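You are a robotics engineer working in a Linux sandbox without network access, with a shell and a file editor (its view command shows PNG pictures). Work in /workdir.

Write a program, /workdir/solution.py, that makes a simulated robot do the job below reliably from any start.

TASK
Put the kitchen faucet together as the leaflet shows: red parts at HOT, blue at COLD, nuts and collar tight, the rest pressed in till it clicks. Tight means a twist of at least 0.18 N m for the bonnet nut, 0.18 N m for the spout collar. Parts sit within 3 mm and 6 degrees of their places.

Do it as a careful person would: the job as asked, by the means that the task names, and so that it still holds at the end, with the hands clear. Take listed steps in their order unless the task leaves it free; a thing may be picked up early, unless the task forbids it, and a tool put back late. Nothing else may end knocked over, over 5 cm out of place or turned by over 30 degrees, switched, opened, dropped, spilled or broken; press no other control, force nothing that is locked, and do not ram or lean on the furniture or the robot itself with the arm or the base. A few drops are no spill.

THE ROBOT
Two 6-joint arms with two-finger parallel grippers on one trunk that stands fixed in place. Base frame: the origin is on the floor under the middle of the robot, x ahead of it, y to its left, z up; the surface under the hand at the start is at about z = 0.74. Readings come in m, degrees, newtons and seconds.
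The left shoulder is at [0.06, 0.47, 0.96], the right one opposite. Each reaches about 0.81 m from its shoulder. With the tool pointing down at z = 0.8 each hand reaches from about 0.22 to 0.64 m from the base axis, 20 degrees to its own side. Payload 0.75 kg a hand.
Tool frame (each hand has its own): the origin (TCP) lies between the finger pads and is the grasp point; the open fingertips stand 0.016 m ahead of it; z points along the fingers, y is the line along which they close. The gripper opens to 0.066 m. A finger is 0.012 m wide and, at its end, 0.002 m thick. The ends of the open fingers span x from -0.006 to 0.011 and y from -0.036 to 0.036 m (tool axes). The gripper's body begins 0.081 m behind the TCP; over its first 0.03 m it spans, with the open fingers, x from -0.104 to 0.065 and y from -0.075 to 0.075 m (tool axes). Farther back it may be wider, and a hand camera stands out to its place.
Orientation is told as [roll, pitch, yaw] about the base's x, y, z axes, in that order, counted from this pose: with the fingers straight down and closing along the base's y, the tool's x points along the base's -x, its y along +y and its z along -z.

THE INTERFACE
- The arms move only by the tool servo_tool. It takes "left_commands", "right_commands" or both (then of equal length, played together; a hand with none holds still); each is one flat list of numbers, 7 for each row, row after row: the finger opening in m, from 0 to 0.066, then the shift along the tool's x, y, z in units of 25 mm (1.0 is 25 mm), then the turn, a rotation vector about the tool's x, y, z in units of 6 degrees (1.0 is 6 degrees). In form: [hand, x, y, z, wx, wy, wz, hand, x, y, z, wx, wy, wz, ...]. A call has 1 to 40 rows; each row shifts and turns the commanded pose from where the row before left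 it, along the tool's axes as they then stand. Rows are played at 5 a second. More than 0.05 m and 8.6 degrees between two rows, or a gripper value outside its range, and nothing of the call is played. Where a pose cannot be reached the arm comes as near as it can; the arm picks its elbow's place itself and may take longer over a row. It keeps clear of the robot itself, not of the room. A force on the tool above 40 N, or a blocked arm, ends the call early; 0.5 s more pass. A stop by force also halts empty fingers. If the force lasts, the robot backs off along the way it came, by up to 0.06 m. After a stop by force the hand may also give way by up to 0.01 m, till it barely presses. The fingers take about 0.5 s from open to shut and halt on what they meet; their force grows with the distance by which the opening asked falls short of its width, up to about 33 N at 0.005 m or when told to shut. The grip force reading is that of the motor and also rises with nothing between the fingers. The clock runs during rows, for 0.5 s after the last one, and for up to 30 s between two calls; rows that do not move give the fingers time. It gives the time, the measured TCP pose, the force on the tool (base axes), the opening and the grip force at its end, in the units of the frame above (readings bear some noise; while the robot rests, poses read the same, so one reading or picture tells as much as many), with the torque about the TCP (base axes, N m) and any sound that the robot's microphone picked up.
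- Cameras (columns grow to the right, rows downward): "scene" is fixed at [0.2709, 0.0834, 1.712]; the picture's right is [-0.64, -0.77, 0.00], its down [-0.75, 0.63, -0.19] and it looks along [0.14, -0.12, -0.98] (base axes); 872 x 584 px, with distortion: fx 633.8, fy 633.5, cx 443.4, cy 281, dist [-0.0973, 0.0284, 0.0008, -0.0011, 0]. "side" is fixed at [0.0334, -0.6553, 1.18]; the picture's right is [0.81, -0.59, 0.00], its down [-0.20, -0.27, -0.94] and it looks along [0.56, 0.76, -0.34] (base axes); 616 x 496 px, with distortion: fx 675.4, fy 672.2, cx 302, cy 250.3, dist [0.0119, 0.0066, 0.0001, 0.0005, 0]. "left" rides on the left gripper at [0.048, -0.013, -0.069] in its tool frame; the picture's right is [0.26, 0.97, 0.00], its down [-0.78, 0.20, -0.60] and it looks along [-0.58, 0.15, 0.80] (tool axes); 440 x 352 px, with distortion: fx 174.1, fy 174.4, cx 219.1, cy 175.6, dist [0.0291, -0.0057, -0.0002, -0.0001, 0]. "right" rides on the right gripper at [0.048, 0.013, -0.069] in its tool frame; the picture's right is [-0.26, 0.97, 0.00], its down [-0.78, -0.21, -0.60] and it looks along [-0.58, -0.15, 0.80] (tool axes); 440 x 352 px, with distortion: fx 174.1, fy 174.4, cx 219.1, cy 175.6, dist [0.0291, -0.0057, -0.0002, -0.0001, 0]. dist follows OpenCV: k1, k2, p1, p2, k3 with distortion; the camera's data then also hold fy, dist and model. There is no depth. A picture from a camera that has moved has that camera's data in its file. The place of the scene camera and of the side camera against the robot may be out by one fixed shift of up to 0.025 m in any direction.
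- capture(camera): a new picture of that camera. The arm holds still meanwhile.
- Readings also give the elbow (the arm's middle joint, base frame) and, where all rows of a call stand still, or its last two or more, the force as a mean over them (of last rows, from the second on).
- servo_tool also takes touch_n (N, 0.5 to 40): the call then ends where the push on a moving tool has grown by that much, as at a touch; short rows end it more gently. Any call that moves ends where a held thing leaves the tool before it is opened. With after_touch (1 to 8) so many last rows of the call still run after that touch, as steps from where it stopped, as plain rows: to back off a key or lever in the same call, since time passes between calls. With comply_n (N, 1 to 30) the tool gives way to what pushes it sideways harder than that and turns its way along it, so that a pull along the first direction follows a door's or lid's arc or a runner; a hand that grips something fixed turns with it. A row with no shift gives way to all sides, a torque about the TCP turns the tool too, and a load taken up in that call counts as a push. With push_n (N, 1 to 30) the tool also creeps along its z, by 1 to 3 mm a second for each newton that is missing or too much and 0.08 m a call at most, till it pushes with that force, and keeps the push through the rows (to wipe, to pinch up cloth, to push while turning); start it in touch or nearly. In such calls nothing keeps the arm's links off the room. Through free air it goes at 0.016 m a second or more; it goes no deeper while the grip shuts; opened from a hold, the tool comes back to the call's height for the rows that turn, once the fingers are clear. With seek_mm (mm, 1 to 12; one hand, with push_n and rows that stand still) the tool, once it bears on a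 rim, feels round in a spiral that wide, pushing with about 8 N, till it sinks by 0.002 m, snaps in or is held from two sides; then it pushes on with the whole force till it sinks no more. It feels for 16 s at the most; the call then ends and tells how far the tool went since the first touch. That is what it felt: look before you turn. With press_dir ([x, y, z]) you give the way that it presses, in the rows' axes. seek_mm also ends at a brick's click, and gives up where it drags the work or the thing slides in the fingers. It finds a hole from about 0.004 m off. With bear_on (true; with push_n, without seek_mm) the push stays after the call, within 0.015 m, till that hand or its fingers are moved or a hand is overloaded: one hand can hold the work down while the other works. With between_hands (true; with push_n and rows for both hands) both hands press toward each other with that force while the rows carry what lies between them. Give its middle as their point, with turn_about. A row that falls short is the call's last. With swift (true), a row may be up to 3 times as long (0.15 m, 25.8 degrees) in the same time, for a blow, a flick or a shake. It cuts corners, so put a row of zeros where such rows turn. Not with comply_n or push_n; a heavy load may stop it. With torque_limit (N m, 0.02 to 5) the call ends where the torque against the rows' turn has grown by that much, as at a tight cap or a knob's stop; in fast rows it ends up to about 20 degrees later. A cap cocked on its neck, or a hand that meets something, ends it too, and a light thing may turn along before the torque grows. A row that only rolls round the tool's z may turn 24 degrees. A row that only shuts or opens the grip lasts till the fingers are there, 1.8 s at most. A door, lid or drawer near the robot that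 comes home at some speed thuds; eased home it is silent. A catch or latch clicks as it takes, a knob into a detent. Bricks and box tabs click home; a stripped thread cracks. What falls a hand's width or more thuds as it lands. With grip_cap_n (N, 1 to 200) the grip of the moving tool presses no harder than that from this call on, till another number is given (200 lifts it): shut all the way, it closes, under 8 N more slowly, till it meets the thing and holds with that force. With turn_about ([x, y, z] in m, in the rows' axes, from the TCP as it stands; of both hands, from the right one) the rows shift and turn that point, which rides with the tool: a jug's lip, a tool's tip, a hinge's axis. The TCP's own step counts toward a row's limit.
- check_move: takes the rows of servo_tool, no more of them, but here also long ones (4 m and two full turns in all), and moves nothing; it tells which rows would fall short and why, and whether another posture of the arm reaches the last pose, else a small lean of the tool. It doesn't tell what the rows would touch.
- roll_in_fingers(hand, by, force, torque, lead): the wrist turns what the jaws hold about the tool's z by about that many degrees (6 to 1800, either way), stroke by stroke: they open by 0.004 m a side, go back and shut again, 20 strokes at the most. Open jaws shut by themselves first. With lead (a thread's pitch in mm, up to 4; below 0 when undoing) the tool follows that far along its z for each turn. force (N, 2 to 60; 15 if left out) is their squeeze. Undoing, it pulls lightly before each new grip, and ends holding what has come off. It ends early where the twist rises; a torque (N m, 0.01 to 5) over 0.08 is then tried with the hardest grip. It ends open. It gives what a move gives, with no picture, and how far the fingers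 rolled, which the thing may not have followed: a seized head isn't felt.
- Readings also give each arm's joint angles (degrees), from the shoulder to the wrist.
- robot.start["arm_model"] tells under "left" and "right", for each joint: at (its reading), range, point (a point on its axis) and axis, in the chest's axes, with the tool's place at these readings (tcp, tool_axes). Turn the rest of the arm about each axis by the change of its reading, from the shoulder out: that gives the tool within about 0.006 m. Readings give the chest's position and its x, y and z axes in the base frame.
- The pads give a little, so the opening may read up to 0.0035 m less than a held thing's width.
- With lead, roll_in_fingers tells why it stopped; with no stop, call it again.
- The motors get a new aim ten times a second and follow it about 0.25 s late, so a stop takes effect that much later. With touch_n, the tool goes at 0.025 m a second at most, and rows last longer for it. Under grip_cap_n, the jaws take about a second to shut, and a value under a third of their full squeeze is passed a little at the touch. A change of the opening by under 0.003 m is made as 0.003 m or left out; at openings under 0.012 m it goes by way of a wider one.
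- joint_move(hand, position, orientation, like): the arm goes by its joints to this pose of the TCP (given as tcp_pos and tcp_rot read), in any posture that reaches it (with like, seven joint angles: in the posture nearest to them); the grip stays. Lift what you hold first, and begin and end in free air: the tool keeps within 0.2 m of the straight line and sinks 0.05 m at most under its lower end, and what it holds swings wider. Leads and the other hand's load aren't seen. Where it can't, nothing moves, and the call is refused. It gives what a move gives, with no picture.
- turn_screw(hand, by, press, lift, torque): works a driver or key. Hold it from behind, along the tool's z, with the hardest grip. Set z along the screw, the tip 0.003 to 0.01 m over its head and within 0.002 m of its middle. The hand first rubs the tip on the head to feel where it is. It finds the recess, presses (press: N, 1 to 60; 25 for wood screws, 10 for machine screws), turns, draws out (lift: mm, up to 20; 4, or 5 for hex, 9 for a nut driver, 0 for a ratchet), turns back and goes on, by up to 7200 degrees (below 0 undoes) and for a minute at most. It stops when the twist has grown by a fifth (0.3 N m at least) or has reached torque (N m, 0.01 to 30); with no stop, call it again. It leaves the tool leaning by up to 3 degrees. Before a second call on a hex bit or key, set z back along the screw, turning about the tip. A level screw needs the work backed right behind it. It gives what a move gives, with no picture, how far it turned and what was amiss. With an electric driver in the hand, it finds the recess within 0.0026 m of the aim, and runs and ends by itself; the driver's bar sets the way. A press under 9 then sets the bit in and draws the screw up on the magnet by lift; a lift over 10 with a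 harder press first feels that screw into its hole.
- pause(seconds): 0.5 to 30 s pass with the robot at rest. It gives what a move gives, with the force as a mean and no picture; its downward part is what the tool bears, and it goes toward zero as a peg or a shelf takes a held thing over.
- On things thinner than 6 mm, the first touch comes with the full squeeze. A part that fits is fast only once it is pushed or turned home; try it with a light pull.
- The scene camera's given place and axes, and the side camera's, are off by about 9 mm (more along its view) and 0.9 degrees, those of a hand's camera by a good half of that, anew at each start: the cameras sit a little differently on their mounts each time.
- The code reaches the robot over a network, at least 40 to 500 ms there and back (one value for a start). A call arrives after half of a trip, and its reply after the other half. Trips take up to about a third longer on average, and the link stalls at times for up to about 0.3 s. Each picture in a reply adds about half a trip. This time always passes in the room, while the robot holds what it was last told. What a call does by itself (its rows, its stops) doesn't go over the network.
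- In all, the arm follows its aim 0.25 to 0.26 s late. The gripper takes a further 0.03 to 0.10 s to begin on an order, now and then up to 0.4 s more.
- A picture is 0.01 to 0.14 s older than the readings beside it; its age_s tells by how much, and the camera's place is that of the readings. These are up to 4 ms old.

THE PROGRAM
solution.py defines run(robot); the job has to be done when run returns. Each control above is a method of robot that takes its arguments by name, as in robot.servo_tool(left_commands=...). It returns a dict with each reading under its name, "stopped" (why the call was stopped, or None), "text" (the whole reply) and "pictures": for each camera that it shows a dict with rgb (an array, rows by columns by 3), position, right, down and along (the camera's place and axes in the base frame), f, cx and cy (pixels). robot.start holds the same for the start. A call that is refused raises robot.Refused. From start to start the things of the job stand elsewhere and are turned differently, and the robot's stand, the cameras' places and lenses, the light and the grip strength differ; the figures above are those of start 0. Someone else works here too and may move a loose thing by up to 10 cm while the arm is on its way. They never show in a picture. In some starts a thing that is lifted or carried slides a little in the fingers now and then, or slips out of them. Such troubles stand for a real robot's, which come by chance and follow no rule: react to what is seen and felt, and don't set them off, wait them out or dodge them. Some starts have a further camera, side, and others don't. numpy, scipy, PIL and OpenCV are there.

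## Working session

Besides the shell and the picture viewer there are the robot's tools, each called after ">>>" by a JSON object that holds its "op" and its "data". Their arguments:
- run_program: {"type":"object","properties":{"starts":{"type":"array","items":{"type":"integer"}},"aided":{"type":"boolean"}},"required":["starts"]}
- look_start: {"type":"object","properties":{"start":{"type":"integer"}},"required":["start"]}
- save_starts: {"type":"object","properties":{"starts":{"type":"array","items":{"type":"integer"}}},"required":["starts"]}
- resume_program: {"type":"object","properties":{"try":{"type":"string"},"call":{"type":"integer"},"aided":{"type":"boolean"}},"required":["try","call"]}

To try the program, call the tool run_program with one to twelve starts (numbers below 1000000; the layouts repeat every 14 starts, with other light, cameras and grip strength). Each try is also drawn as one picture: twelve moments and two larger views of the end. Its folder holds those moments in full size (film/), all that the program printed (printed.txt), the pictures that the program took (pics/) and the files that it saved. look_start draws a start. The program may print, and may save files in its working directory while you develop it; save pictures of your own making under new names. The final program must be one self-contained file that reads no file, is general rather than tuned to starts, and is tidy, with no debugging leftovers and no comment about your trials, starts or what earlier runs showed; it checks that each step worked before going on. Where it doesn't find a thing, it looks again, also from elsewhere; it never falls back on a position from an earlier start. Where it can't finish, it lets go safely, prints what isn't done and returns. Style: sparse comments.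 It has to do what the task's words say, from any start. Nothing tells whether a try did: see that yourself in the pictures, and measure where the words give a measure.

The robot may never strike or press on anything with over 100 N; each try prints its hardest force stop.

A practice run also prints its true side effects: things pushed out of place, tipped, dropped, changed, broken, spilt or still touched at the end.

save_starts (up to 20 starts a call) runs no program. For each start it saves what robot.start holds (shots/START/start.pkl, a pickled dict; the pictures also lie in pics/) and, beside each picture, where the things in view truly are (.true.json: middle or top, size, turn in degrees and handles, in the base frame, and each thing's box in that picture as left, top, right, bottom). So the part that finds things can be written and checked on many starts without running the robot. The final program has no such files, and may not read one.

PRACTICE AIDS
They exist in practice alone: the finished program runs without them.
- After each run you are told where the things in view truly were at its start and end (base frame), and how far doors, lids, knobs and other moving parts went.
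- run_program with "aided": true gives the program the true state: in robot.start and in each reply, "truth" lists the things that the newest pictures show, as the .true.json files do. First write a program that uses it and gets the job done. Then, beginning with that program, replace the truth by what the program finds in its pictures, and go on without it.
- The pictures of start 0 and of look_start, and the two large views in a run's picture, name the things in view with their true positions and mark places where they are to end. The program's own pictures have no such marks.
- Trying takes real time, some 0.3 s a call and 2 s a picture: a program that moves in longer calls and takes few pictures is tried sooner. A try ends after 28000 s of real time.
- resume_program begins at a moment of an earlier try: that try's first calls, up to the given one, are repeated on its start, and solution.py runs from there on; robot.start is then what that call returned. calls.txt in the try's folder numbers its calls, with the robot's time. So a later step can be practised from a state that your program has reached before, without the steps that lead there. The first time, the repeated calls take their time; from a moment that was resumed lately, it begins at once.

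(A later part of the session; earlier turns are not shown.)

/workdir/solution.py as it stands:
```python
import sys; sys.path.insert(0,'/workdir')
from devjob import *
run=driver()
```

```bash
cd /workdir && ls && wc -l src/*.py && cat stub.sh build.sh
```

```text
__pycache__
axes006.pkl
build.sh
cams010.pkl
dev.py
devjob.py
e1.py
e2.py
e3.py
e4.py
e5.py
e6.py
ed.py
exp.py
fr.pkl
lg.py
lib.py
mont.py
o.sh
old
pics
plot.py
prep.py
probeA.pkl
runs
sh.py
shots
solution.py
src
start0
stub.sh
t31.py
t32.py
t33.py
t34.py
t35.py
t36.py
t37.py
t38.py
t40.py
t41.py
t42.py
t43.py
t44.py
t45.py
t46.py
t47.py
t48.py
t49.py
t50.py
t51.py
t52.py
t53.py
t54.py
t55.py
t56.py
t57.py
t58.py
t59.py
t60.py
t61.py
t62.py
t63.py
t64.py
t65.py
t66.py
t67.py
t68.py
t69.py
t70.py
t71.py
t72.py
t73.py
t74.py
tev.py
util.py
v
   86 src/a_geom.py
  230 src/b_vision.py
  264 src/c_models.py
  317 src/d_arm.py
  222 src/e_room.py
  602 src/f_job.py
 1721 total
#!/bin/sh
cd /workdir && printf "import sys; sys.path.insert(0,'/workdir')\nfrom devjob import *\nrun=driver($1)\n" > solution.py
#!/bin/sh
cd /workdir && cat src/*.py > solution.py && python -c "import ast;ast.parse(open('solution.py').read())" && wc -l solution.py
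```

```bash
cd /workdir && cat src/a_geom.py src/b_vision.py
```

```text
import contextlib
import copy
import itertools

import cv2
import numpy as np
from numpy.linalg import inv, norm, solve
from scipy.sparse.csgraph import dijkstra
from scipy.spatial.transform import Rotation

MM, DEG = 1e-3, np.pi / 180
UP = np.array([0., 0., 1.])
DOWNWARD = np.diag([-1., 1., -1.])


# ---------------------------------------------------------------- geometry

def expm(v):
    return cv2.Rodrigues(np.asarray(v, float))[0]


def logm(R):
    return Rotation.from_matrix(R).as_rotvec()


def pose(p=(0, 0, 0), R=np.eye(3)):
    T = np.eye(4)
    T[:3, :3], T[:3, 3] = R, p
    return T


def twist(v):
    return pose(v[:3], expm(v[3:]))


def untwist(T):
    return np.r_[T[:3, 3], logm(T[:3, :3])]


def upright(p, yaw=0.):
    return pose(p, expm(UP * yaw))


def apply(T, P):
    return np.asarray(P) @ T[:3, :3].T + T[:3, 3]


def adjoint(T):
    """Carries a small twist from T's own frame to the outer one."""
    R = T[:3, :3]
    return np.block([[R, np.cross(T[:3, 3], R.T).T], [np.zeros((3, 3)), R]])


def nearest_rotation(columns):
    u, _, v = np.linalg.svd(np.array(columns, float).T)
    return u @ v


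def spread(mm, deg):
    """Covariance of a pose from its standard deviations."""
    return np.diag(np.r_[np.ones(3) * mm * MM, np.ones(3) * deg * DEG] ** 2)


def wrap(a, period=2 * np.pi):
    return (a + period / 2) % period - period / 2


def first(items):
    return items[0]


def heading(a):
    return np.array([np.cos(a), np.sin(a), 0.])


def bearing(d):
    return np.arctan2(d[1], d[0])


def yaw_of(T):
    return np.arctan2(T[1, 0] - T[0, 1], T[0, 0] + T[1, 1])


def hand_pose(p, azimuth, lean=0.):
    """Tool pose with the fingers down, leaning toward the azimuth."""
    return pose(p, expm(UP * azimuth) @ expm([0, -lean, 0]) @ DOWNWARD)


# ---------------------------------------------------------------- edge fitting

ANY, RED, BLUE, BRASS, GREY, DARK, WHITE = range(7)
HUES = np.array([[0, 0, 0], [1, -.7, -.3], [-.8, 0, .8], [.45, .45, -.9], [-.8, 0, .8],
                 [-.33, -.33, -.33], [.33, .33, .33]])


class Picture:
    def __init__(self, data):
        self.rgb = cv2.GaussianBlur(data["rgb"].astype(np.float32), (0, 0), .6)
        self.f = np.array([data["f"], data.get("fy", data["f"])])
        self.centre = np.array([data["cx"], data["cy"]])
        self.dist = np.array(data.get("dist", np.zeros(5)))
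        self.T = pose(data["position"], nearest_rotation([data[k] for k in ("right", "down", "along")]))
        self.free = np.ones(self.rgb.shape[:2], np.uint8)

    def slopes(self, blur):
        """Gradients of the tint and of the brightness, along the columns and the rows."""
        known = self.__dict__.setdefault("known", {})
        if blur not in known:
            image = cv2.GaussianBlur(self.rgb, (0, 0), blur)
            light = image.mean(2, keepdims=True) + 10
            known[blur] = [cv2.Sobel(np.dstack([image / light, np.log(light)]), cv2.CV_32F, *d) / 8 for d in ((1, 0), (0, 1))]
        return known[blur]

    def pixels(self, X):
        n = np.clip(X[..., :2] / np.maximum(X[..., 2:], 1e-4), -1.9, 1.9)
        x, y, k = n[..., 0], n[..., 1], self.dist
        r = x * x + y * y
        g = 1 + r * (k[0] + r * k[1])
        return np.stack([x * g + 2 * k[2] * x * y + k[3] * (r + 2 * x * x),
                         y * g + 2 * k[3] * x * y + k[2] * (r + 2 * y * y)], -1) * self.f + self.centre

    def shows(self, X, u):
        h, w = self.free.shape
        i, j = np.round(u[..., 1]).astype(int), np.round(u[..., 0]).astype(int)
        inside = (X[..., 2] > .008) & (i > 1) & (j > 1) & (i < h - 2) & (j < w - 2)
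        return inside & (self.free[np.clip(i, 0, h - 1), np.clip(j, 0, w - 1)] > 0)

    def sample(self, u, image=None):
        u = u.astype(np.float32)
        return cv2.remap(self.rgb if image is None else image, u[..., 0], u[..., 1],
                         cv2.INTER_LINEAR, borderMode=cv2.BORDER_REPLICATE)

    def cover(self, X, margin=3):
        """Marks the hull of points in the camera's frame as hidden."""
        hull = cv2.convexHull(np.round(self.pixels(X)).astype(np.int32))
        cv2.fillConvexPoly(self.free, hull, 0)
        cv2.polylines(self.free, [hull], True, 0, 2 * margin)

    def project(self, T, edges):
        """Pixels, outward normals and visibility of edge points."""
        P, tangent, outward, _ = edges
        X = apply(T, P)
        u = self.pixels(X)
        t, o = (self.pixels(apply(T, P + 1e-4 * d)) - u for d in (tangent, outward))
        n = np.c_[t[:, 1], -t[:, 0]] / (norm(t, axis=1)[:, None] + 1e-12)
        return u, n * np.where((n * o).sum(1) < 0, -1, 1)[:, None], self.shows(X, u)

    def probe(self, u, n, kind, reach):
        """Offset along each normal to the likeliest edge, and its weight."""
        s = np.arange(-reach - 1, reach + 1.01, .5)
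        side = np.c_[-n[:, 1], n[:, 0]]
        line = sum(self.sample(u[:, None] + n[:, None] * s[:, None] + a * side[:, None]) for a in (-1, 0, 1)) / 3
        light = line.mean(2)
        step = (line[:, :-2] - line[:, 2:]) / (light.mean(1)[:, None, None] + 15)
        tint = line / (light[..., None] + 10)
        along = lambda g: np.maximum(np.einsum("nsc,nc->ns", g, HUES[kind]), 0)
        e = np.where(np.isin(kind, (RED, BLUE, DARK, WHITE))[:, None], along(step), norm(step, axis=2) / 1.7)
        if reach > 2.5:
            e = np.where(((kind > ANY) & (kind < DARK))[:, None], along(tint[:, :-2] - tint[:, 2:]), e)
        peak = (e[:, 1:-1] >= e[:, :-2]) & (e[:, 1:-1] > e[:, 2:])
        score = peak * np.sqrt(e[:, 1:-1]) * np.exp(-(s[2:-2] / reach) ** 2)
        i, j = np.arange(len(u)), score.argmax(1) + 1
        a, b, c = e[i, j - 1], e[i, j], e[i, j + 1]
        offset = s[j + 1] + .5 * np.clip(.5 * (a - c) / np.minimum(a - 2 * b + c, -1e-9), -.5, .5)
        return offset, (score.max(1) > 0) * b ** 2 / (b ** 2 + .05 ** 2)


class Fit:
    """Fits a model's edges to views, given as pairs of a picture and its camera's pose.

    T is the model's pose and cov how far it may be off, in its own frame."""

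    def __init__(self, views, model, T, cov, reaches=(4, 3, 2, 1.5, 1.5)):
        x, prior = np.zeros(6), inv(cov)
        self.T, self.info, self.quality, self.support = T, np.zeros((6, 6)), 0., 0.
        for reach in reaches:
            found = [self.match(pic, inv(camera) @ T, x, model, reach) for pic, camera in views]
            found = [f for f in found if f]
            if not found:
                return
            misses = lambda x: np.concatenate([f[0](x) for f in found])
            weight = np.concatenate([f[1] for f in found])
            r, sigma, step = misses(x), max(.3, reach / 4), np.zeros(6)
            J = np.stack([(misses(x + e * 1e-5) - r) / 1e-5 for e in np.eye(6)], 1)
            for power in (1, 1, 2, 2):
                w = weight / (1 + ((r + J @ step) / sigma) ** 2) ** power / (2 * sigma) ** 2
                H = J.T @ (J * w[:, None])
                step = -solve(H + prior, J.T @ (w * r) + prior @ x)
            x = x + step
        hits = weight * (abs(misses(x)) < .8)
        self.T, self.info, self.quality, self.support = T @ twist(x), H, hits.mean(), hits.sum()

    @property
    def score(self):
        return self.quality * self.support

    @staticmethod
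    def match(pic, T, x, model, reach):
        edges = model(inv(T @ twist(x))[:3, 3])
        u, n, ok = pic.project(T @ twist(x), edges)
        if ok.sum() < 8:
            return None
        P, u, n = edges[0][ok], u[ok], n[ok]
        offset, weight = pic.probe(u, n, edges[3][ok], reach)
        target = u + n * offset[:, None]
        return lambda x: ((pic.pixels(apply(T @ twist(x), P)) - target) * n).sum(1), weight


def survey(pic, T, model, moves, blur, most):
    """Edge evidence for a model at T in the camera's frame after each of the moves."""
    edges = model(inv(T)[:3, 3])
    edges = [e[::len(e) // most + 1] for e in edges]
    n, kind = pic.project(T, edges)[1], edges[3]
    tinted = (kind > ANY) & (kind < DARK)
    mix = np.c_[HUES[kind] * tinted[:, None], np.where(kind == DARK, -.5, .5) * ~tinted]
    scores = []
    for chunk in np.array_split(T @ moves, len(moves) // 2000 + 1):
        X = (edges[0] @ chunk[:, :3, :3].transpose(0, 2, 1) + chunk[:, None, :3, 3]).astype(np.float32)
        u = pic.pixels(X)
        gx, gy = (np.einsum("mnc,nc->mn", pic.sample(u, slope), mix) for slope in pic.slopes(blur))
        across, along = -gx * n[:, 0] - gy * n[:, 1], abs(gx * n[:, 1] - gy * n[:, 0])
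        across, along = np.where(kind == ANY, abs(across) / 2, across), np.where(kind == ANY, along / 2, along / 4)
        gain = np.sqrt(np.clip(across, 0, .1)) - np.sqrt(np.minimum(along, .1)) - .01
        scores.append((gain * pic.shows(X, u)).mean(1))
    return np.concatenate(scores)


def peaks(poses, scores, count, apart):
    """The best of the poses, each some way off the others."""
    scores = scores.copy()
    for _ in range(min(count, len(scores))):
        best = poses[scores.argmax()]
        yield best
        scores[(abs(poses - best)[:, :3] / [20 * apart, 20 * apart, 20 * apart, apart]).max((1, 2)) < 1] = -np.inf


def search(views, model, T, cov, moves, tries=3, blur=1., reaches=(3, 2, 1.5, 1.5)):
    """The best fit among the most promising of the moves."""
    scores = sum(survey(pic, inv(camera) @ T, model, moves, blur, 400) for pic, camera in views)
    fits = [Fit(views, model, T @ move, cov, reaches) for move in peaks(moves, scores, tries, 3 * MM)]
    return max(fits, key=lambda f: f.score)


def scan(pics, model, low, high, z, yaws, count):
    """Likely poses of an upright model in a rectangle, by all the pictures that show it."""
    poses, scores, tile = [], [], .064
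    shifts = lattice(*[np.arange(-.03, .031, .004)] * 2, [0], [0])
    for x, y in itertools.product(*(np.arange(a + tile / 2, b + tile / 2, tile) for a, b in zip(low, high))):
        near = []
        for pic in pics:
            X = apply(inv(pic.T), shifts[::51, :3, 3] + [x, y, z])
            if (pic.shows(X, pic.pixels(X)) & (norm(X, axis=1) < .5)).any():
                near.append(pic)
        for yaw in yaws if near else []:
            T, moves = upright([x, y, z], yaw), upright([0, 0, 0], -yaw) @ shifts @ upright([0, 0, 0], yaw)
            poses.append(T @ moves)
            scores.append(sum(survey(pic, inv(pic.T) @ T, model, moves, 1.5, 48) for pic in near) / np.sqrt(len(near) + 1))
    return list(peaks(np.concatenate(poses), np.concatenate(scores), count, .02)) if poses else []


def lattice(*ranges):
    """All moves by x, y, z and yaw from four lists."""
    x, y, z, a = (g.ravel() for g in np.meshgrid(*ranges))
    moves = np.tile(np.eye(4), (len(x), 1, 1))
    moves[:, :3, 3] = np.c_[x, y, z]
    moves[:, :2, :2] = np.c_[np.cos(a), -np.sin(a), np.sin(a), np.cos(a)].reshape(-1, 2, 2)
    return moves


def span(half, step):
    n = int(round(half / step))
    return np.arange(-n, n + 1) * step


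# A model maps the eye's place to its visible edges: points, tangents, outward directions, kinds.

def segment(a, b, outward, kind, step=2 * MM):
    a, b = np.array(a, float), np.array(b, float)
    n = max(1, int(norm(b - a) / step + .437))
    P = a + (b - a) * (np.arange(n)[:, None] + .5) / n
    return P, np.tile((b - a) / norm(b - a), (n, 1)), np.tile(outward, (n, 1)), np.full(n, kind)


def ring(centre, r, kind, n=32):
    a = np.arange(n) * 2 * np.pi / n
    out = np.c_[np.cos(a), np.sin(a), 0 * a]
    return centre + r * out, np.cross(UP, out), out, np.full(n, kind)


def flanks(centre, r, z0, z1, eye, kind):
    d = eye[:2] - centre[:2]
    if norm(d) < 1.1 * r:
        return []
    outs = [heading(bearing(d) + s * np.arccos(r / norm(d))) for s in (1, -1)]
    return [segment(centre + r * o + z0 * UP, centre + r * o + z1 * UP, o, kind) for o in outs]


def joined(pieces):
    return [np.concatenate(x) for x in zip(*pieces)]


def placed(T, edges):
    return apply(T, edges[0]), edges[1] @ T[:3, :3].T, edges[2] @ T[:3, :3].T, edges[3]


def behind_cylinder(P, eye, centre, r, z0, z1):
    d, q = eye - P + 1e-9, P - centre
    a, b, c = (d[:, :2] ** 2).sum(1), (q * d)[:, :2].sum(1), (q[:, :2] ** 2).sum(1) - r * r
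    root = np.sqrt(np.maximum(b * b - a * c, 0))
    ends = np.sort((np.array([z0, z1]) - q[:, 2:]) / d[:, 2:])
    return np.minimum(np.minimum((root - b) / a, ends[:, 1]), 1) > np.maximum(np.maximum(-(root + b) / a, ends[:, 0]), 0)


def behind_box(P, eye, low, high):
    a, b = ((np.array(c) - P) / (eye - P + 1e-9) for c in (low, high))
    return np.minimum(np.maximum(a, b).min(1), 1) > np.maximum(np.minimum(a, b).max(1), 0)
```

```bash
cd /workdir && cat src/c_models.py
```

```text
# ---------------------------------------------------------------- shapes

TABLE, SLAB, DECK, PORT_TOP = .74, .7908, .8098, .835
BENCH, SHELF = ((-.27, -.35), (.12, .34)), np.array([.03, .36])
HOT, MIDDLE, COLD = (np.array([0, y, 0.]) for y in (.1016, 0, -.1016))
PORTS = [(HOT, 13.95 * MM, 10.13 * MM), (MIDDLE, 15.45 * MM, 12.2 * MM), (COLD, 13.95 * MM, 10.13 * MM)]


def rectangle(x0, x1, y0, y1, z):
    corners = np.array([(x0, y0, z), (x1, y0, z), (x1, y1, z), (x0, y1, z)])
    for a, b in zip(corners, np.roll(corners, 1, 0)):
        yield a, b, (a + b) / 2 - corners.mean(0)


def faucet_body(eye):
    pieces = []
    for a, b, out in rectangle(-.0643, .0643, -.159, .159, SLAB):
        drop = .02 * UP * ((eye - a) @ out > 0)
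        pieces.append(segment(a - drop, b - drop, out / 20 - drop, GREY, 5 * MM))
    for s, kind in ((1, RED), (-1, BLUE)):
        pieces += [segment(*side, kind, 2.5 * MM) for side in rectangle(-.05875, -.03673, s * .0766, s * .1266, SLAB)]
    for centre, outer, bore in PORTS:
        top = centre + PORT_TOP * UP
        rim = ring(top, outer, BRASS)
        rim[3][rim[2] @ (eye - top) > outer] = ANY
        pieces += [rim, ring(top, bore, ANY)] + flanks(centre, outer, DECK + .003, PORT_TOP - .002, eye, BRASS)
    edges = joined(pieces)
    hidden = behind_box(edges[0], eye, (-.031, -.135, SLAB), (.031, .135, DECK + MM))
    for centre, outer, _ in PORTS:
        hidden |= behind_cylinder(edges[0], eye, centre, outer - .4 * MM, SLAB, PORT_TOP - .4 * MM)
    return [e[~hidden] for e in edges]


def finger_section(width, side, back):
    """Corners of a finger's cross-section, so many mm behind its tip."""
    front, rear = 8.33 + .2 * back, -1.5 - .359 * back
    inner, outer = (side * (width / 2 / MM + y) for y in (.101 * back, 1.71 + .448 * back))
    return np.c_[[front, front, rear, rear], [inner, outer, outer, inner], np.full(4, 15.8 - back)] * MM


def fingers(width):
    def model(eye):
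        pieces = []
        for side in (1, -1):
            tip, near, far = (finger_section(width, side, back) for back in (0, 22, 45))
            faces = side * np.cross(near - tip, np.roll(tip, -1, 0) - tip)
            faces /= norm(faces, axis=1)[:, None]
            seen = ((eye - tip) * faces).sum(1) > 0
            for i in range(4):
                if seen[i] != seen[i - 1]:
                    pieces.append(segment(tip[i], (near if i in (1, 2) else far)[i], faces[i] + faces[i - 1], DARK, 1.5 * MM))
                if seen[i]:
                    pieces.append(segment(tip[i], tip[(i + 1) % 4], UP, DARK))
        return joined(pieces)
    return model


def gripper_hulls(width):
    for side in (1, -1):
        yield np.r_[finger_section(width, side, 0), finger_section(width, side, 72)]
        yield np.array([(x, side * (width / 2 + y), z) for x in (-.03, .021)
                        for y, z in ((.008, -.036), (.026, -.036), (.036, -.05), (.036, -.075), (.01, -.075))])
    yield np.array(list(itertools.product((-.1, .0), (-.075, .075), (-.069, -.072))))


def grid(low, high, step):
    return np.array(list(itertools.product(*(np.linspace(a, b, int((b - a) / step) + 2) for a, b in zip(low, high)))))


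GRIPPER_BODY = np.concatenate([grid(*box) for box in (
    ((-30, -76, -105), (26, 76, -80), 14), ((-116, -26, -137), (-60, 26, -96), 14), ((-60, -16, -135), (-30, 16, -105), 17),
    ((26, -27, -92), (66, 27, -62), 14), ((-35, -35, -230), (35, 35, -105), 24))]) * MM


def gripper_points(width):
    blades = [finger_section(width, side, back) for side in (1, -1) for back in (0, 4, 9, 15, 22, 30, 40, 50)]
    knuckle = grid((-.03, width / 2 + .008, -.075), (.021, width / 2 + .032, -.042), .018)
    return np.concatenate([GRIPPER_BODY, knuckle, knuckle * [1, -1, 1], *blades, *((b + np.roll(b, 1, 0)) / 2 for b in blades)])


def outside(excess):
    """Signed distance from a box, given how far a point exceeds it along each axis."""
    return norm(np.maximum(excess, 0), axis=-1) + np.minimum(excess.max(-1), 0)


def box_distance(P, low, high):
    return outside(np.maximum(np.array(low) - P, P - high))


def cylinder_distance(P, r, z0, z1):
    return outside(np.c_[norm(P[:, :2], axis=1) - r, np.maximum(z0 - P[:, 2], P[:, 2] - z1)])


NEAR, ROUND, FAR = 1, 0, -1


class Part:
    """A round part, in mm from its foot: solids (radius, from, to), rims (radius, height, kind, side)
    and walls (radius, from, to, kind)."""

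    period, tilt, rest = 0., 0., np.eye(4)

    def __init__(self, name, solids, rims, walls=()):
        self.name, self.solids = name, np.array(solids) * MM
        self.rims = [(r * MM, z * MM, kind, side) for r, z, kind, side in rims]
        self.walls = [(r * MM, z0 * MM, z1 * MM, kind) for r, z0, z1, kind in walls]
        self.radius, _, self.height = self.solids.max(0)
        self.points = np.concatenate(self.hulls())

    def pieces(self, eye):
        for r, z, kind, side in self.rims:
            rim = ring(z * UP, r, kind, 16 + 2 * int(r / MM))
            yield [e[side * (rim[2] @ eye - r) >= 0] for e in rim]
        for r, z0, z1, kind in self.walls:
            yield from flanks(np.zeros(3), r, z0, z1, eye, kind)

    def hides(self, P, eye):
        return np.any([behind_cylinder(P, eye, np.zeros(3), r - .5 * MM, z0 + .3 * MM, z1 - 1.5 * MM) for r, z0, z1 in self.solids], 0)

    def hulls(self):
        return [np.r_[ring(z0 * UP, r, 0, 12)[0], ring(z1 * UP, r, 0, 12)[0]] for r, z0, z1 in self.solids]

    def distance(self, P):
        return np.min([cylinder_distance(P, *solid) for solid in self.solids], 0)

    def __call__(self, eye):
        edges = joined(self.pieces(eye))
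        seen = ~self.hides(edges[0], eye)
        return [e[seen] for e in edges]


class Handle(Part):
    period = np.pi / 2
    balls = [23.7 * MM * heading(a) + 22 * MM * UP for a in np.arange(4) * np.pi / 2]

    def pieces(self, eye):
        yield from super().pieces(eye)
        for ball in self.balls:
            out = ball * [1, 1, 0] / norm(ball[:2])
            across = np.cross(out, eye - ball) / norm(np.cross(out, eye - ball))
            for side in (across, -across):
                yield segment(ball - .012 * out + .0028 * side, ball - .005 * out + .0028 * side, side, GREY, 1.5 * MM)
            along = np.cross(eye - ball, across) / norm(eye - ball)
            a = np.radians(np.arange(-120, 121, 24))[:, None]
            rim = np.cos(a) * along + np.sin(a) * across
            yield ball + .0048 * rim, np.cos(a) * across - np.sin(a) * along, rim, np.full(len(a), GREY)

    def hulls(self):
        cube = np.array(list(itertools.product((-.005, .005), repeat=3)))
        return super().hulls() + [np.r_[ball + cube, ball * [0, 0, 1] + cube] for ball in self.balls]

    def distance(self, P):
        return np.minimum(super().distance(P), cylinder_distance(P, .029, .017, .027))


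class Spout(Part):
    """The gooseneck, with its outlet toward -x."""

    period, tube, bend, shoulder, outlet = 2 * np.pi, 8.9 * MM, .055, .1515, np.array([-.11, 0, 0])

    def __init__(self, name, lowest):
        a = np.linspace(0, np.pi, 50)[:, None]
        rise = np.arange(lowest, self.shoulder, .003)[:, None]
        self.line = np.r_[rise * UP, self.bend * (np.cos(a) - 1) * [1, 0, 0] + (self.shoulder + self.bend * np.sin(a)) * UP,
                          self.outlet + np.arange(.148, .131, -.003)[:, None] * UP]
        super().__init__(name, [(8.9, 0, 217)], [])

    def pieces(self, eye):
        along = np.gradient(self.line, axis=0)
        along /= norm(along, axis=1)[:, None]
        toward = eye - self.line
        toward -= along * (toward * along).sum(1)[:, None]
        far = norm(toward, axis=1)[:, None]
        k = np.minimum(self.tube / far, .9)
        for side in (1, -1):
            out = (side * np.cross(along, toward) * np.sqrt(1 - k * k) + k * toward) / far
            yield self.line + self.tube * out, along, out, np.full(len(out), ANY)
        yield from flanks(self.outlet, .0108, .114, .129, eye, ANY)

    def hides(self, P, eye):
        return np.zeros(len(P), bool)

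    def hulls(self):
        line = np.r_[np.zeros((1, 3)), self.line[::5], [self.outlet + .122 * UP]]
        ball = np.r_[np.eye(3), -np.eye(3)] * .011
        return [np.r_[a + ball, b + ball] for a, b in zip(line, line[1:])]

    def distance(self, P):
        x, z = P[:, 0] + self.bend, P[:, 2] - self.shoulder
        legs = np.minimum(np.hypot(x - self.bend, np.maximum(-P[:, 2], 0)), np.hypot(x + self.bend, np.maximum(.122 - P[:, 2], 0)))
        return np.hypot(np.where(z > 0, np.hypot(x, z) - self.bend, legs), P[:, 1]) - .011


class Stance:
    """A way in which a round part can lie on the table. Rest is its pose over the place where it lies."""

    def __init__(self, shape, kinds, tilt):
        self.shape, self.kinds, self.tilt, self.period = shape, kinds, tilt * DEG, 2 * np.pi * (tilt % 180 > 0)
        R = expm([0, self.tilt, 0])
        x, _, z = R @ shape.points.T
        self.rest = pose([-(x.min() + x.max()) / 2, 0, -z.min()], R)

    def __call__(self, eye):
        eye, pieces = apply(inv(self.rest), eye), []
        for (r, z0, z1), kind in zip(self.shape.solids, self.kinds):
            pieces += flanks(np.zeros(3), r, z0, z1, eye, kind)
            for z, end in ((z0, -UP), (z1, UP)):
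                P, tangent, out, _ = ring(z * UP, r, kind, 16 + 2 * int(r / MM))
                wall, face = out @ eye > r, (eye - z * UP) @ end > 0
                pieces.append([e[wall | face] for e in (P, tangent, out + end, np.where(wall & face, ANY, kind))])
        edges = joined(pieces)
        seen = ~self.shape.hides(edges[0], eye)
        return placed(self.rest, [e[seen] for e in edges])


class Board:
    """A wooden block that parts come in."""

    period, tilt, rest = 2 * np.pi, 0., np.eye(4)

    def __init__(self, name, low, high):
        self.name, self.low, self.high = name, np.array(low) * MM, np.array(high) * MM

    def distance(self, P):
        return box_distance(P, self.low, self.high)

    def __call__(self, eye):
        return joined(segment(*side, ANY, 5 * MM) for side in rectangle(*np.c_[self.low, self.high][:2].ravel(), self.high[2]))


def cartridge(name, colour):
    return Part(name, [(10, 0, 25), (12.45, 25, 28), (8.2, 28, 40), (3.9, 40, 56)],
                [(3.25, 56, ANY, ROUND), (8, 38.4, colour, FAR), (8.2, 28, colour, NEAR), (3.9, 40, ANY, NEAR),
                 (12.45, 28, ANY, ROUND), (12.45, 25, ANY, NEAR)],
                [(3.9, 41, 55, ANY), (8.2, 29, 38, colour), (10, 15, 24, ANY)])


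def button(name, colour):
    return Part(name, [(3.5, 0, 5), (9.1, 5, 14)], [(9, 14, colour, FAR), (9, 5, colour, NEAR)], [(9.1, 6, 13, colour)])


RED_CARTRIDGE, BLUE_CARTRIDGE = cartridge("red cartridge", RED), cartridge("blue cartridge", BLUE)
RED_BUTTON, BLUE_BUTTON = button("red button", RED), button("blue button", BLUE)
NUT = Part("bonnet nut", [(17, 16, 18.2), (18.9, 0, 16)],
           [(17, 18.2, ANY, ROUND), (8.55, 16.8, ANY, ROUND), (18.9, 1.2, BRASS, NEAR)], [(18.9, 2, 15, BRASS)])
COLLAR = Part("spout collar", [(18.5, 23, 25.1), (20.4, 0, 23)], [(18.45, 25.1, GREY, ROUND), (9.72, 23.95, ANY, ROUND)])
HANDLE = Handle("cross handle", [(14.5, 0, 6), (11, 6, 32.1)], [(11, 32.1, GREY, ROUND), (4.5, 31.3, ANY, ROUND)])
BUSHING = Part("spout bushing", [(12, 0, 20), (13.6, 20, 29)],
               [(13.5, 29, WHITE, FAR), (13.3, 29, ANY, NEAR), (9.1, 29, DARK, ROUND), (13.6, 20, ANY, NEAR)], [(13.6, 21, 28, ANY)])
SPOUT, HELD_SPOUT = Spout("spout", .05), Spout("spout", .003)
SPOUT_BOARD, CARTRIDGE_BOARD = Board("spout board", (-95, -36, 0), (95, 36, 44)), Board("cartridge board", (-102, -40, 0), (102, 40, 18))

# How many there are of each shape, the holes in the boards that parts come in (mm), and where to look first for the others.
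STOCK = [(CARTRIDGE_BOARD, 1), (SPOUT_BOARD, 1), (SPOUT, 1), (NUT, 2), (COLLAR, 1), (HANDLE, 2),
         (BUSHING, 1), (RED_CARTRIDGE, 1), (BLUE_CARTRIDGE, 1), (RED_BUTTON, 1), (BLUE_BUTTON, 1)]
HOLES = {SPOUT: (SPOUT_BOARD, (75, 18, 2)), BUSHING: (SPOUT_BOARD, (-76, -16, 24)),
         RED_CARTRIDGE: (CARTRIDGE_BOARD, (-72, 0, 4)), BLUE_CARTRIDGE: (CARTRIDGE_BOARD, (-17, 0, 4)),
         RED_BUTTON: (CARTRIDGE_BOARD, (33, 0, 13)), BLUE_BUTTON: (CARTRIDGE_BOARD, (78, 0, 13))}
ZONES = {CARTRIDGE_BOARD: ((-.2, .15), (.11, .34)), SPOUT_BOARD: ((-.14, -.33), (.11, -.14)), HANDLE: ((-.27, -.35), (-.04, .34))}
STANCES = {shape: [Stance(shape, kinds, tilt) for tilt in (0, *tilts)] for shape, kinds, tilts in (
    (BUSHING, (GREY, GREY), (85, 180)), (RED_CARTRIDGE, (ANY, ANY, RED, ANY), (84,)), (BLUE_CARTRIDGE, (ANY, ANY, BLUE, ANY), (84,)),
    (RED_BUTTON, (RED, RED), (41, 90, 180)), (BLUE_BUTTON, (BLUE, BLUE), (41, 90, 180)))}
```

```bash
cd /workdir && cat src/d_arm.py
```

```text
# ---------------------------------------------------------------- one arm

class Trouble(Exception):
    """A step went wrong and may be tried again."""


class Lost(Trouble):
    """A thing isn't where it was taken to be."""


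JOINTS = [0, 1, 3, 4, 5, 6]
OPEN, SHUT = .066, .003
PLATFORM = .15, .82  # front and top of the robot's own stand
PAD, WRIST = np.array([.0034, 0, .011]), np.array([0, 0, -.2])  # the middle of the grip and of the wrist, in the tool's frame
SAG = np.array([0, 1.19, .57, 0, .05, 0]) * DEG
FRICTION = np.array([.25, .7, .38, .12, .08, .29]) * DEG
STIFFNESS = np.array([43, 262, 222, 75, 38, 10.4])
CALIBRATION_PRIOR = 1 / np.r_[.04, .04, .003, [2.5 * DEG] * 6, [6 * MM] * 3, [.5 * DEG] * 3] ** 2
VIEW_NOISE = spread(.35, .12)


def find_faucet(pic, model, cov):
    """The faucet's fit in a picture whose pose is known to within a covariance, or None."""
    cov, slab = adjoint(pic.T) @ cov @ adjoint(pic.T).T, adjoint(pose(SLAB * UP))
    doubt = np.sqrt(np.diag(inv(slab) @ cov @ inv(slab).T)[:3].max())
    fit, vague = Fit([(pic, pic.T)], model, np.eye(4), cov), doubt > 4 * MM
    if vague or fit.quality < .6:
        wide = span(np.clip(2 * doubt, .024, .12), .004)
        moves = lattice(wide, wide, [0], span((12 if vague else 4) * DEG, 2 * DEG))
        far = search([(pic, pic.T)], model, np.eye(4), cov + slab @ spread(6, 1) @ slab.T, moves, 5, 1.5, (9, 6, 4, 3, 2, 1.5, 1.5))
        if far.score > fit.score + (0 if vague else 20 + fit.score / 4):
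            fit = far
    if fit.support > 40 and fit.quality > max(.52 - fit.support / 2000, .4):
        return fit


class Arm:
    """Moves one arm in the faucet's frame, calibrated by what its camera sees."""

    def __init__(self, robot, side):
        self.robot, self.side, self.sign = robot, side, 1 if side == "left" else -1
        start, model = robot.start, robot.start["arm_model"][side]
        chest = pose(start["chest position"], nearest_rotation(start["chest axes"]))
        self.zero = np.radians(model["at"])[JOINTS]
        self.limits = np.radians(model["range"])[JOINTS] + np.array([3, -3]) * DEG
        self.points = apply(chest, np.array(model["point"])[JOINTS])
        axes = np.array(model["axis"])[JOINTS] @ chest[:3, :3].T
        self.axes = axes / norm(axes, axis=1)[:, None]
        self.rest = chest @ pose(model["tcp"], nearest_rotation(model["tool_axes"]))
        self.base, self.errors, self.sightings = pose([-.5, 0, 0]), np.zeros(15), {}
        self.cov, self.fix = np.diag(1 / CALIBRATION_PRIOR), np.eye(4)
        self.sounds, self.failures = [], []
        self.read(start)
        self.mount = inv(self.chain(self.q)[0]) @ Picture(start["pictures"][side]).T
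        self.finger_fit = self.thing = self.held = self.gripped = None
        self.opening, self.sag, self.drift, self.rub = OPEN, SAG.copy(), np.zeros(6), np.zeros(6)
        self.aim, self.load = self.q - SAG, np.zeros(3)

    # Kinematics

    def chain(self, q):
        """Tool pose and Jacobian in the base frame, as the motors reckon them."""
        T, points, axes = np.eye(4), [], []
        for point, axis, turn in zip(self.points, self.axes, q - self.zero):
            points.append(apply(T, point))
            axes.append(T[:3, :3] @ axis)
            R = expm(axis * turn)
            T = T @ pose(point - R @ point, R)
        T, axes = T @ self.rest, np.array(axes)
        return T, np.r_[np.cross(axes, T[:3, 3] - np.array(points)).T, axes.T]

    def forward(self, q):
        """True tool pose and Jacobian in the faucet's frame."""
        T, J = self.chain(q + self.errors[3:9])
        B = self.fix @ pose(self.errors[:3]) @ self.base
        return B @ T, np.kron(np.eye(2), B[:3, :3]) @ J

    @property
    def tool(self):
        return self.forward(self.q)[0]

    @property
    def eye(self):
        return self.mount @ twist(self.errors[9:])

    def azimuth(self, p):
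        return bearing(p - apply(pose(self.errors[:3]) @ self.base, self.points[1]))

    def allows(self, q, spare=0):
        """Tells whether a posture keeps off the joints' ends, the singular postures and the robot's stand."""
        slack = min(*(q - self.limits[:, 0]), *(self.limits[:, 1] - q), q[2] - 17 * DEG, q[4] - 9 * DEG, 84 * DEG - abs(q[3]))
        return slack > spare * 5 * DEG and outside(apply(self.chain(q)[0], GRIPPER_BODY)[:, ::2] - PLATFORM).min() > .039 + spare * .007

    def outline(self, q, body):
        """Where points that ride on the tool lie, and some round the forearm."""
        T, J = self.forward(q)
        inward = J[3:, 3] * np.sign(self.axes[3] @ (self.points[2] - self.points[4]))
        forearm = apply(T, WRIST) + np.arange(0, .24, .025)[:, None] * inward
        return np.concatenate([apply(T, body), *(forearm + .035 * d for d in np.r_[np.eye(3)[:2], -np.eye(3)])])

    def inverse(self, goal, seed=None):
        """Joint angles for a tool pose, or None if it's out of easy reach."""
        q = seed
        if seed is None:
            q = np.array([0, 25, 75, 0, 70, 0]) * DEG
            q[0] = self.azimuth(self.forward(q)[0][:3, 3]) - self.azimuth(goal[:3, 3])
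            turn = self.forward(q)[0][:3, :3].T @ goal[:3, 1]
            q[5] = np.arctan2(turn[0], turn[1])
        for _ in range(25):
            T, J = self.forward(q)
            e = np.r_[goal[:3, 3] - T[:3, 3], logm(goal[:3, :3] @ T[:3, :3].T)]
            if abs(e).max() < 2e-5:
                q = wrap(q)
                return q if self.allows(q) else None
            step = solve(J.T @ J + 1e-6 * np.eye(6), J.T @ e)
            q = q + step / max(1, abs(step).max() / .4)
        return None

    # Motion

    def read(self, reply):
        get = lambda name: np.array(reply[f"{self.side}_{name}"], float)
        q = np.radians(get("joint angles"))[JOINTS]
        T, J = self.chain(q)
        R = Rotation.from_euler("xyz", get("tcp_rot"), degrees=True).as_matrix() @ DOWNWARD
        e, w = np.r_[get("tcp_pos") - T[:3, 3], logm(R @ T[:3, :3].T)], np.repeat([100., 1.], 3)
        self.q = q + solve(J.T * w @ J + np.eye(6), J.T * w @ e)
        self.width, self.squeeze = float(get("width")), float(get("gripper_force"))
        self.force = self.base[:3, :3] @ get("mean force" if f"{self.side}_mean force" in reply else "force")
        self.torque = self.base[:3, :3] @ get("wrist_torque")
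        self.reply = reply
        if reply.get("heard"):
            self.sounds.append(str(reply["heard"]))

    def heft(self, q):
        """Scales sag and friction, which at the shoulder grow with the reach."""
        lever = apply(self.chain(q)[0], [0, 0, -.13]) - self.points[1]
        return np.array([1, norm(lever[:2]) / .5, 1, 1, 1, 1])

    def play(self, aims, opening=None, rest=1, **options):
        """Sends joint aims as rows of the tool's steps."""
        self.opening = self.opening if opening is None else float(np.clip(opening, 0, OPEN))
        rows, before = [], self.chain(self.aim)[0]
        for aim in [*aims, *[aims[-1] if len(aims) else self.aim] * rest]:
            after = self.chain(aim)[0]
            step = untwist(inv(before) @ after)
            n = int(max(norm(step[:3]) / .049, norm(step[3:]) / (8.4 * DEG))) + 1
            for i in range(n):
                shift = expm(-step[3:] * i / n) @ step[:3] / n
                rows.append(([self.opening, *(shift / .025), *(step[3:] / n / (6 * DEG))], aim))
            before = after
        for i in range(0, len(rows), 40):
            reply = self.servo([round(float(x), 6) for row, _ in rows[i:i + 40] for x in row], **options)
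            self.aim = rows[i:i + 40][-1][1]
            if reply["stopped"] or any("out of reach" in key for key in reply):
                self.jump(self.q)
                raise Trouble(reply["stopped"] or f"the {self.side} hand fell short")

    def servo(self, numbers, **options):
        reply = self.robot.servo_tool(**{self.side + "_commands": numbers}, **options)
        self.read(reply)
        return reply

    def seek(self):
        """Has the robot feel round for the hole under what the hand holds."""
        self.servo([self.opening, 0, 0, 0, 0, 0, 0] * 3, push_n=5, seek_mm=4, press_dir=(-self.tool[2, :3]).tolist())
        self.jump(self.q)

    def jump(self, q):
        """Goes straight to joint angles, which also pins down the command."""
        self.drift, self.rub, self.load = np.zeros(6), np.zeros(6), np.zeros(3)
        self.aim = q - self.sag * self.heft(q)
        T = self.chain(self.aim)[0]
        angles = Rotation.from_matrix(T[:3, :3] @ DOWNWARD).as_euler("xyz", degrees=True)
        self.read(self.robot.joint_move(hand=self.side, position=T[:3, 3].tolist(), orientation=angles.tolist(),
                                        like=np.insert(np.degrees(self.aim), 2, 0).tolist()))

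    def follow(self, path, load=None, tip=PAD, **options):
        """Runs through joint angles, leading each joint by its sag and friction.

        In contact, the load is the force that a point of the tool is to end up exerting."""
        aims, last, before = [], self.q, self.load
        self.load = np.zeros(3) + (0 if load is None else load)
        path = list(path) + [path[-1]] * (int(norm(self.load - before) / 4) + 1 - len(path))
        for i, q in enumerate(path):
            self.rub = np.clip(self.rub + (q - last) / (.04 * DEG), -1, 1)
            self.drift = self.drift * np.exp(-abs(q - last) / (3 * DEG))
            lead, heft = np.zeros(6), self.heft(q)
            if load is not None:
                T, J = self.forward(q)
                force = before + (self.load - before) * (i + 1) / len(path)
                lead = (adjoint(pose(-T[:3, :3] @ tip)) @ J)[:3].T @ force / STIFFNESS
                self.rub = np.where(abs(q - last) < .5 * DEG, np.clip(self.rub + lead / (.1 * DEG), -1, 1), self.rub)
            aims.append(q + (FRICTION * self.rub - self.sag) * heft - self.drift + lead)
            last = q
        self.play(aims, **options)
        if load is None:
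            error = np.clip(self.q - self.aim + (FRICTION * self.rub - self.sag) * heft, -DEG, DEG)
            self.sag, self.drift = np.clip(self.sag + .2 * error / heft, SAG - .5 * DEG, SAG + .5 * DEG), .8 * error

    def reach(self, goal):
        q = self.inverse(goal)
        if q is None:
            raise Trouble(f"the {self.side} hand can't reach {goal[:3, 3].round(3)}")
        return q

    def swing(self, start, end, pace):
        """Joint angles from one posture to another, eased at both ends, and how far along each is."""
        way = norm((self.forward(end)[0] - self.forward(start)[0])[:3, 3])
        s = np.linspace(0, 1, int(1.5 * max(way / pace, abs(end - start).max() / (8 * DEG))) + 2)[1:]
        s = s * s * (3 - 2 * s)
        return start + s[:, None] * (end - start), s

    def move(self, goal, pace, **options):
        """Goes to a tool pose in a straight line."""
        here, path = self.tool[:3, 3], []
        for guess, s in zip(*self.swing(self.q, self.reach(goal), pace)):
            q = self.inverse(pose(here + s * (goal[:3, 3] - here), self.forward(guess)[0][:3, :3]), guess)
            path.append(guess if q is None else q)
        self.follow(path, **options)

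    def miss(self, goal, tip=PAD):
        """How far a point of the tool, and the tool's turn, fall short of a pose."""
        T = self.tool
        return np.r_[apply(goal, tip) - apply(T, tip), logm(goal[:3, :3] @ T[:3, :3].T)]

    def settle(self, goal, tip=PAD, within=.7 * MM, tries=4):
        """Creeps up on a pose, mostly with the big joints, which take finer steps."""
        weight = 1 / np.array([.2 * MM, .2 * MM, .6 * MM, .5 * DEG, .5 * DEG, DEG]) ** 2
        for _ in range(tries):
            e = self.miss(goal, tip)
            if norm(e[:2]) < within and abs(e[2]) < 2 * within and norm(e[3:]) < DEG:
                return True
            T, J = self.forward(self.q)
            J = adjoint(pose(-T[:3, :3] @ tip)) @ J
            cost = 1 / (np.array([1, 1, 1, .5, .5, .7]) * DEG) ** 2
            for _ in range(2):
                step = solve(J.T * weight @ J + np.diag(cost), J.T * weight @ e)
                idle = abs(step) < np.array([.04, .07, .05, .3, .3, .4]) * DEG
                cost[idle] = 1e12
            self.follow([self.q + step * ~idle], rest=1)
        return False

    def grip(self, opening, **options):
        self.play([], opening, rest=3, **options)

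    def fold(self):
        """Draws the hand in toward its shoulder, where it can swing freely."""
        azimuth = self.azimuth(self.tool[:3, 3])
        shoulder = apply(self.base, self.points[1]) * [1, 1, 0]
        self.jump(self.inverse(hand_pose(shoulder + .255 * heading(azimuth) + 1.04 * UP, azimuth)))

    # Sight

    def look(self):
        pic = Picture(self.robot.capture(camera=self.side)["pictures"][self.side])
        pic.T, pic.q = self.tool @ self.eye, self.q
        for hull in gripper_hulls(self.width):
            pic.cover(apply(inv(self.eye), hull))
        return pic

    def find_fingers(self):
        """Places the camera against the open fingers."""
        pic = self.look()
        pic.free[:] = 1
        moves = lattice(span(.014, .002), span(.014, .002), span(.018, .002), [0])
        fit = search([(pic, self.mount)], fingers(self.width), np.eye(4), spread(4, .5), moves, 4, 1.5, (6, 4, 3, 2, 1.5, 1.5))
        if fit.quality < .7:
            return False
        eye = inv(fit.T) @ self.mount
        self.finger_fit = eye, inv(inv(adjoint(eye).T @ fit.info @ adjoint(eye) + np.eye(6)) + spread(.2, .15))
        self.calibrate()
        return True

    def camera_jacobian(self, q):
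        T, J = self.forward(q)
        back = adjoint(inv(self.eye)) @ np.kron(np.eye(2), T[:3, :3].T)
        return T @ self.eye, np.c_[back[:, :3], back @ J, np.eye(6)]

    def calibrate(self):
        """Solves for the base's shift, the joints' offsets and the camera's mounting."""
        self.fix = np.eye(4)
        for _ in range(3):
            terms = []
            for q, (seen, weight) in self.sightings.items():
                camera, J = self.camera_jacobian(np.array(q))
                terms.append((untwist(inv(seen) @ camera), J, weight))
            if self.finger_fit:
                terms.append((untwist(inv(self.finger_fit[0]) @ self.eye), np.eye(15)[9:], self.finger_fit[1]))
            step = np.zeros(15)
            for robust in (0, .1, .1, .1):
                A, b = np.diag(CALIBRATION_PRIOR), CALIBRATION_PRIOR * self.errors
                for e, J, W in terms:
                    left = e + J @ step
                    JW = J.T @ W / (1 + robust * left @ W @ left)
                    A, b = A + JW @ J, b + JW @ e
                step = -solve(A, b)
            self.errors, self.cov = self.errors + step, inv(A)
            if abs(step).max() < 5e-4:
                break

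    def register(self, pic, model=faucet_body):
        """Refines the calibration, and the picture's pose, by the faucet in it."""
        pic.T, J = self.camera_jacobian(pic.q)
        fit = find_faucet(pic, model, 2 * J @ self.cov @ J.T + 8 * VIEW_NOISE)
        if not fit:
            return False
        seen = inv(fit.T) @ pic.T
        weight = inv(inv(adjoint(seen).T @ fit.info @ adjoint(seen) + np.eye(6)) + VIEW_NOISE)
        self.sightings[tuple(pic.q)] = seen, weight
        self.calibrate()
        camera = self.camera_jacobian(pic.q)[0]
        pic.T = camera @ twist(VIEW_NOISE @ weight @ untwist(inv(camera) @ seen))
        self.fix = pic.T @ inv(camera)
        return True
```

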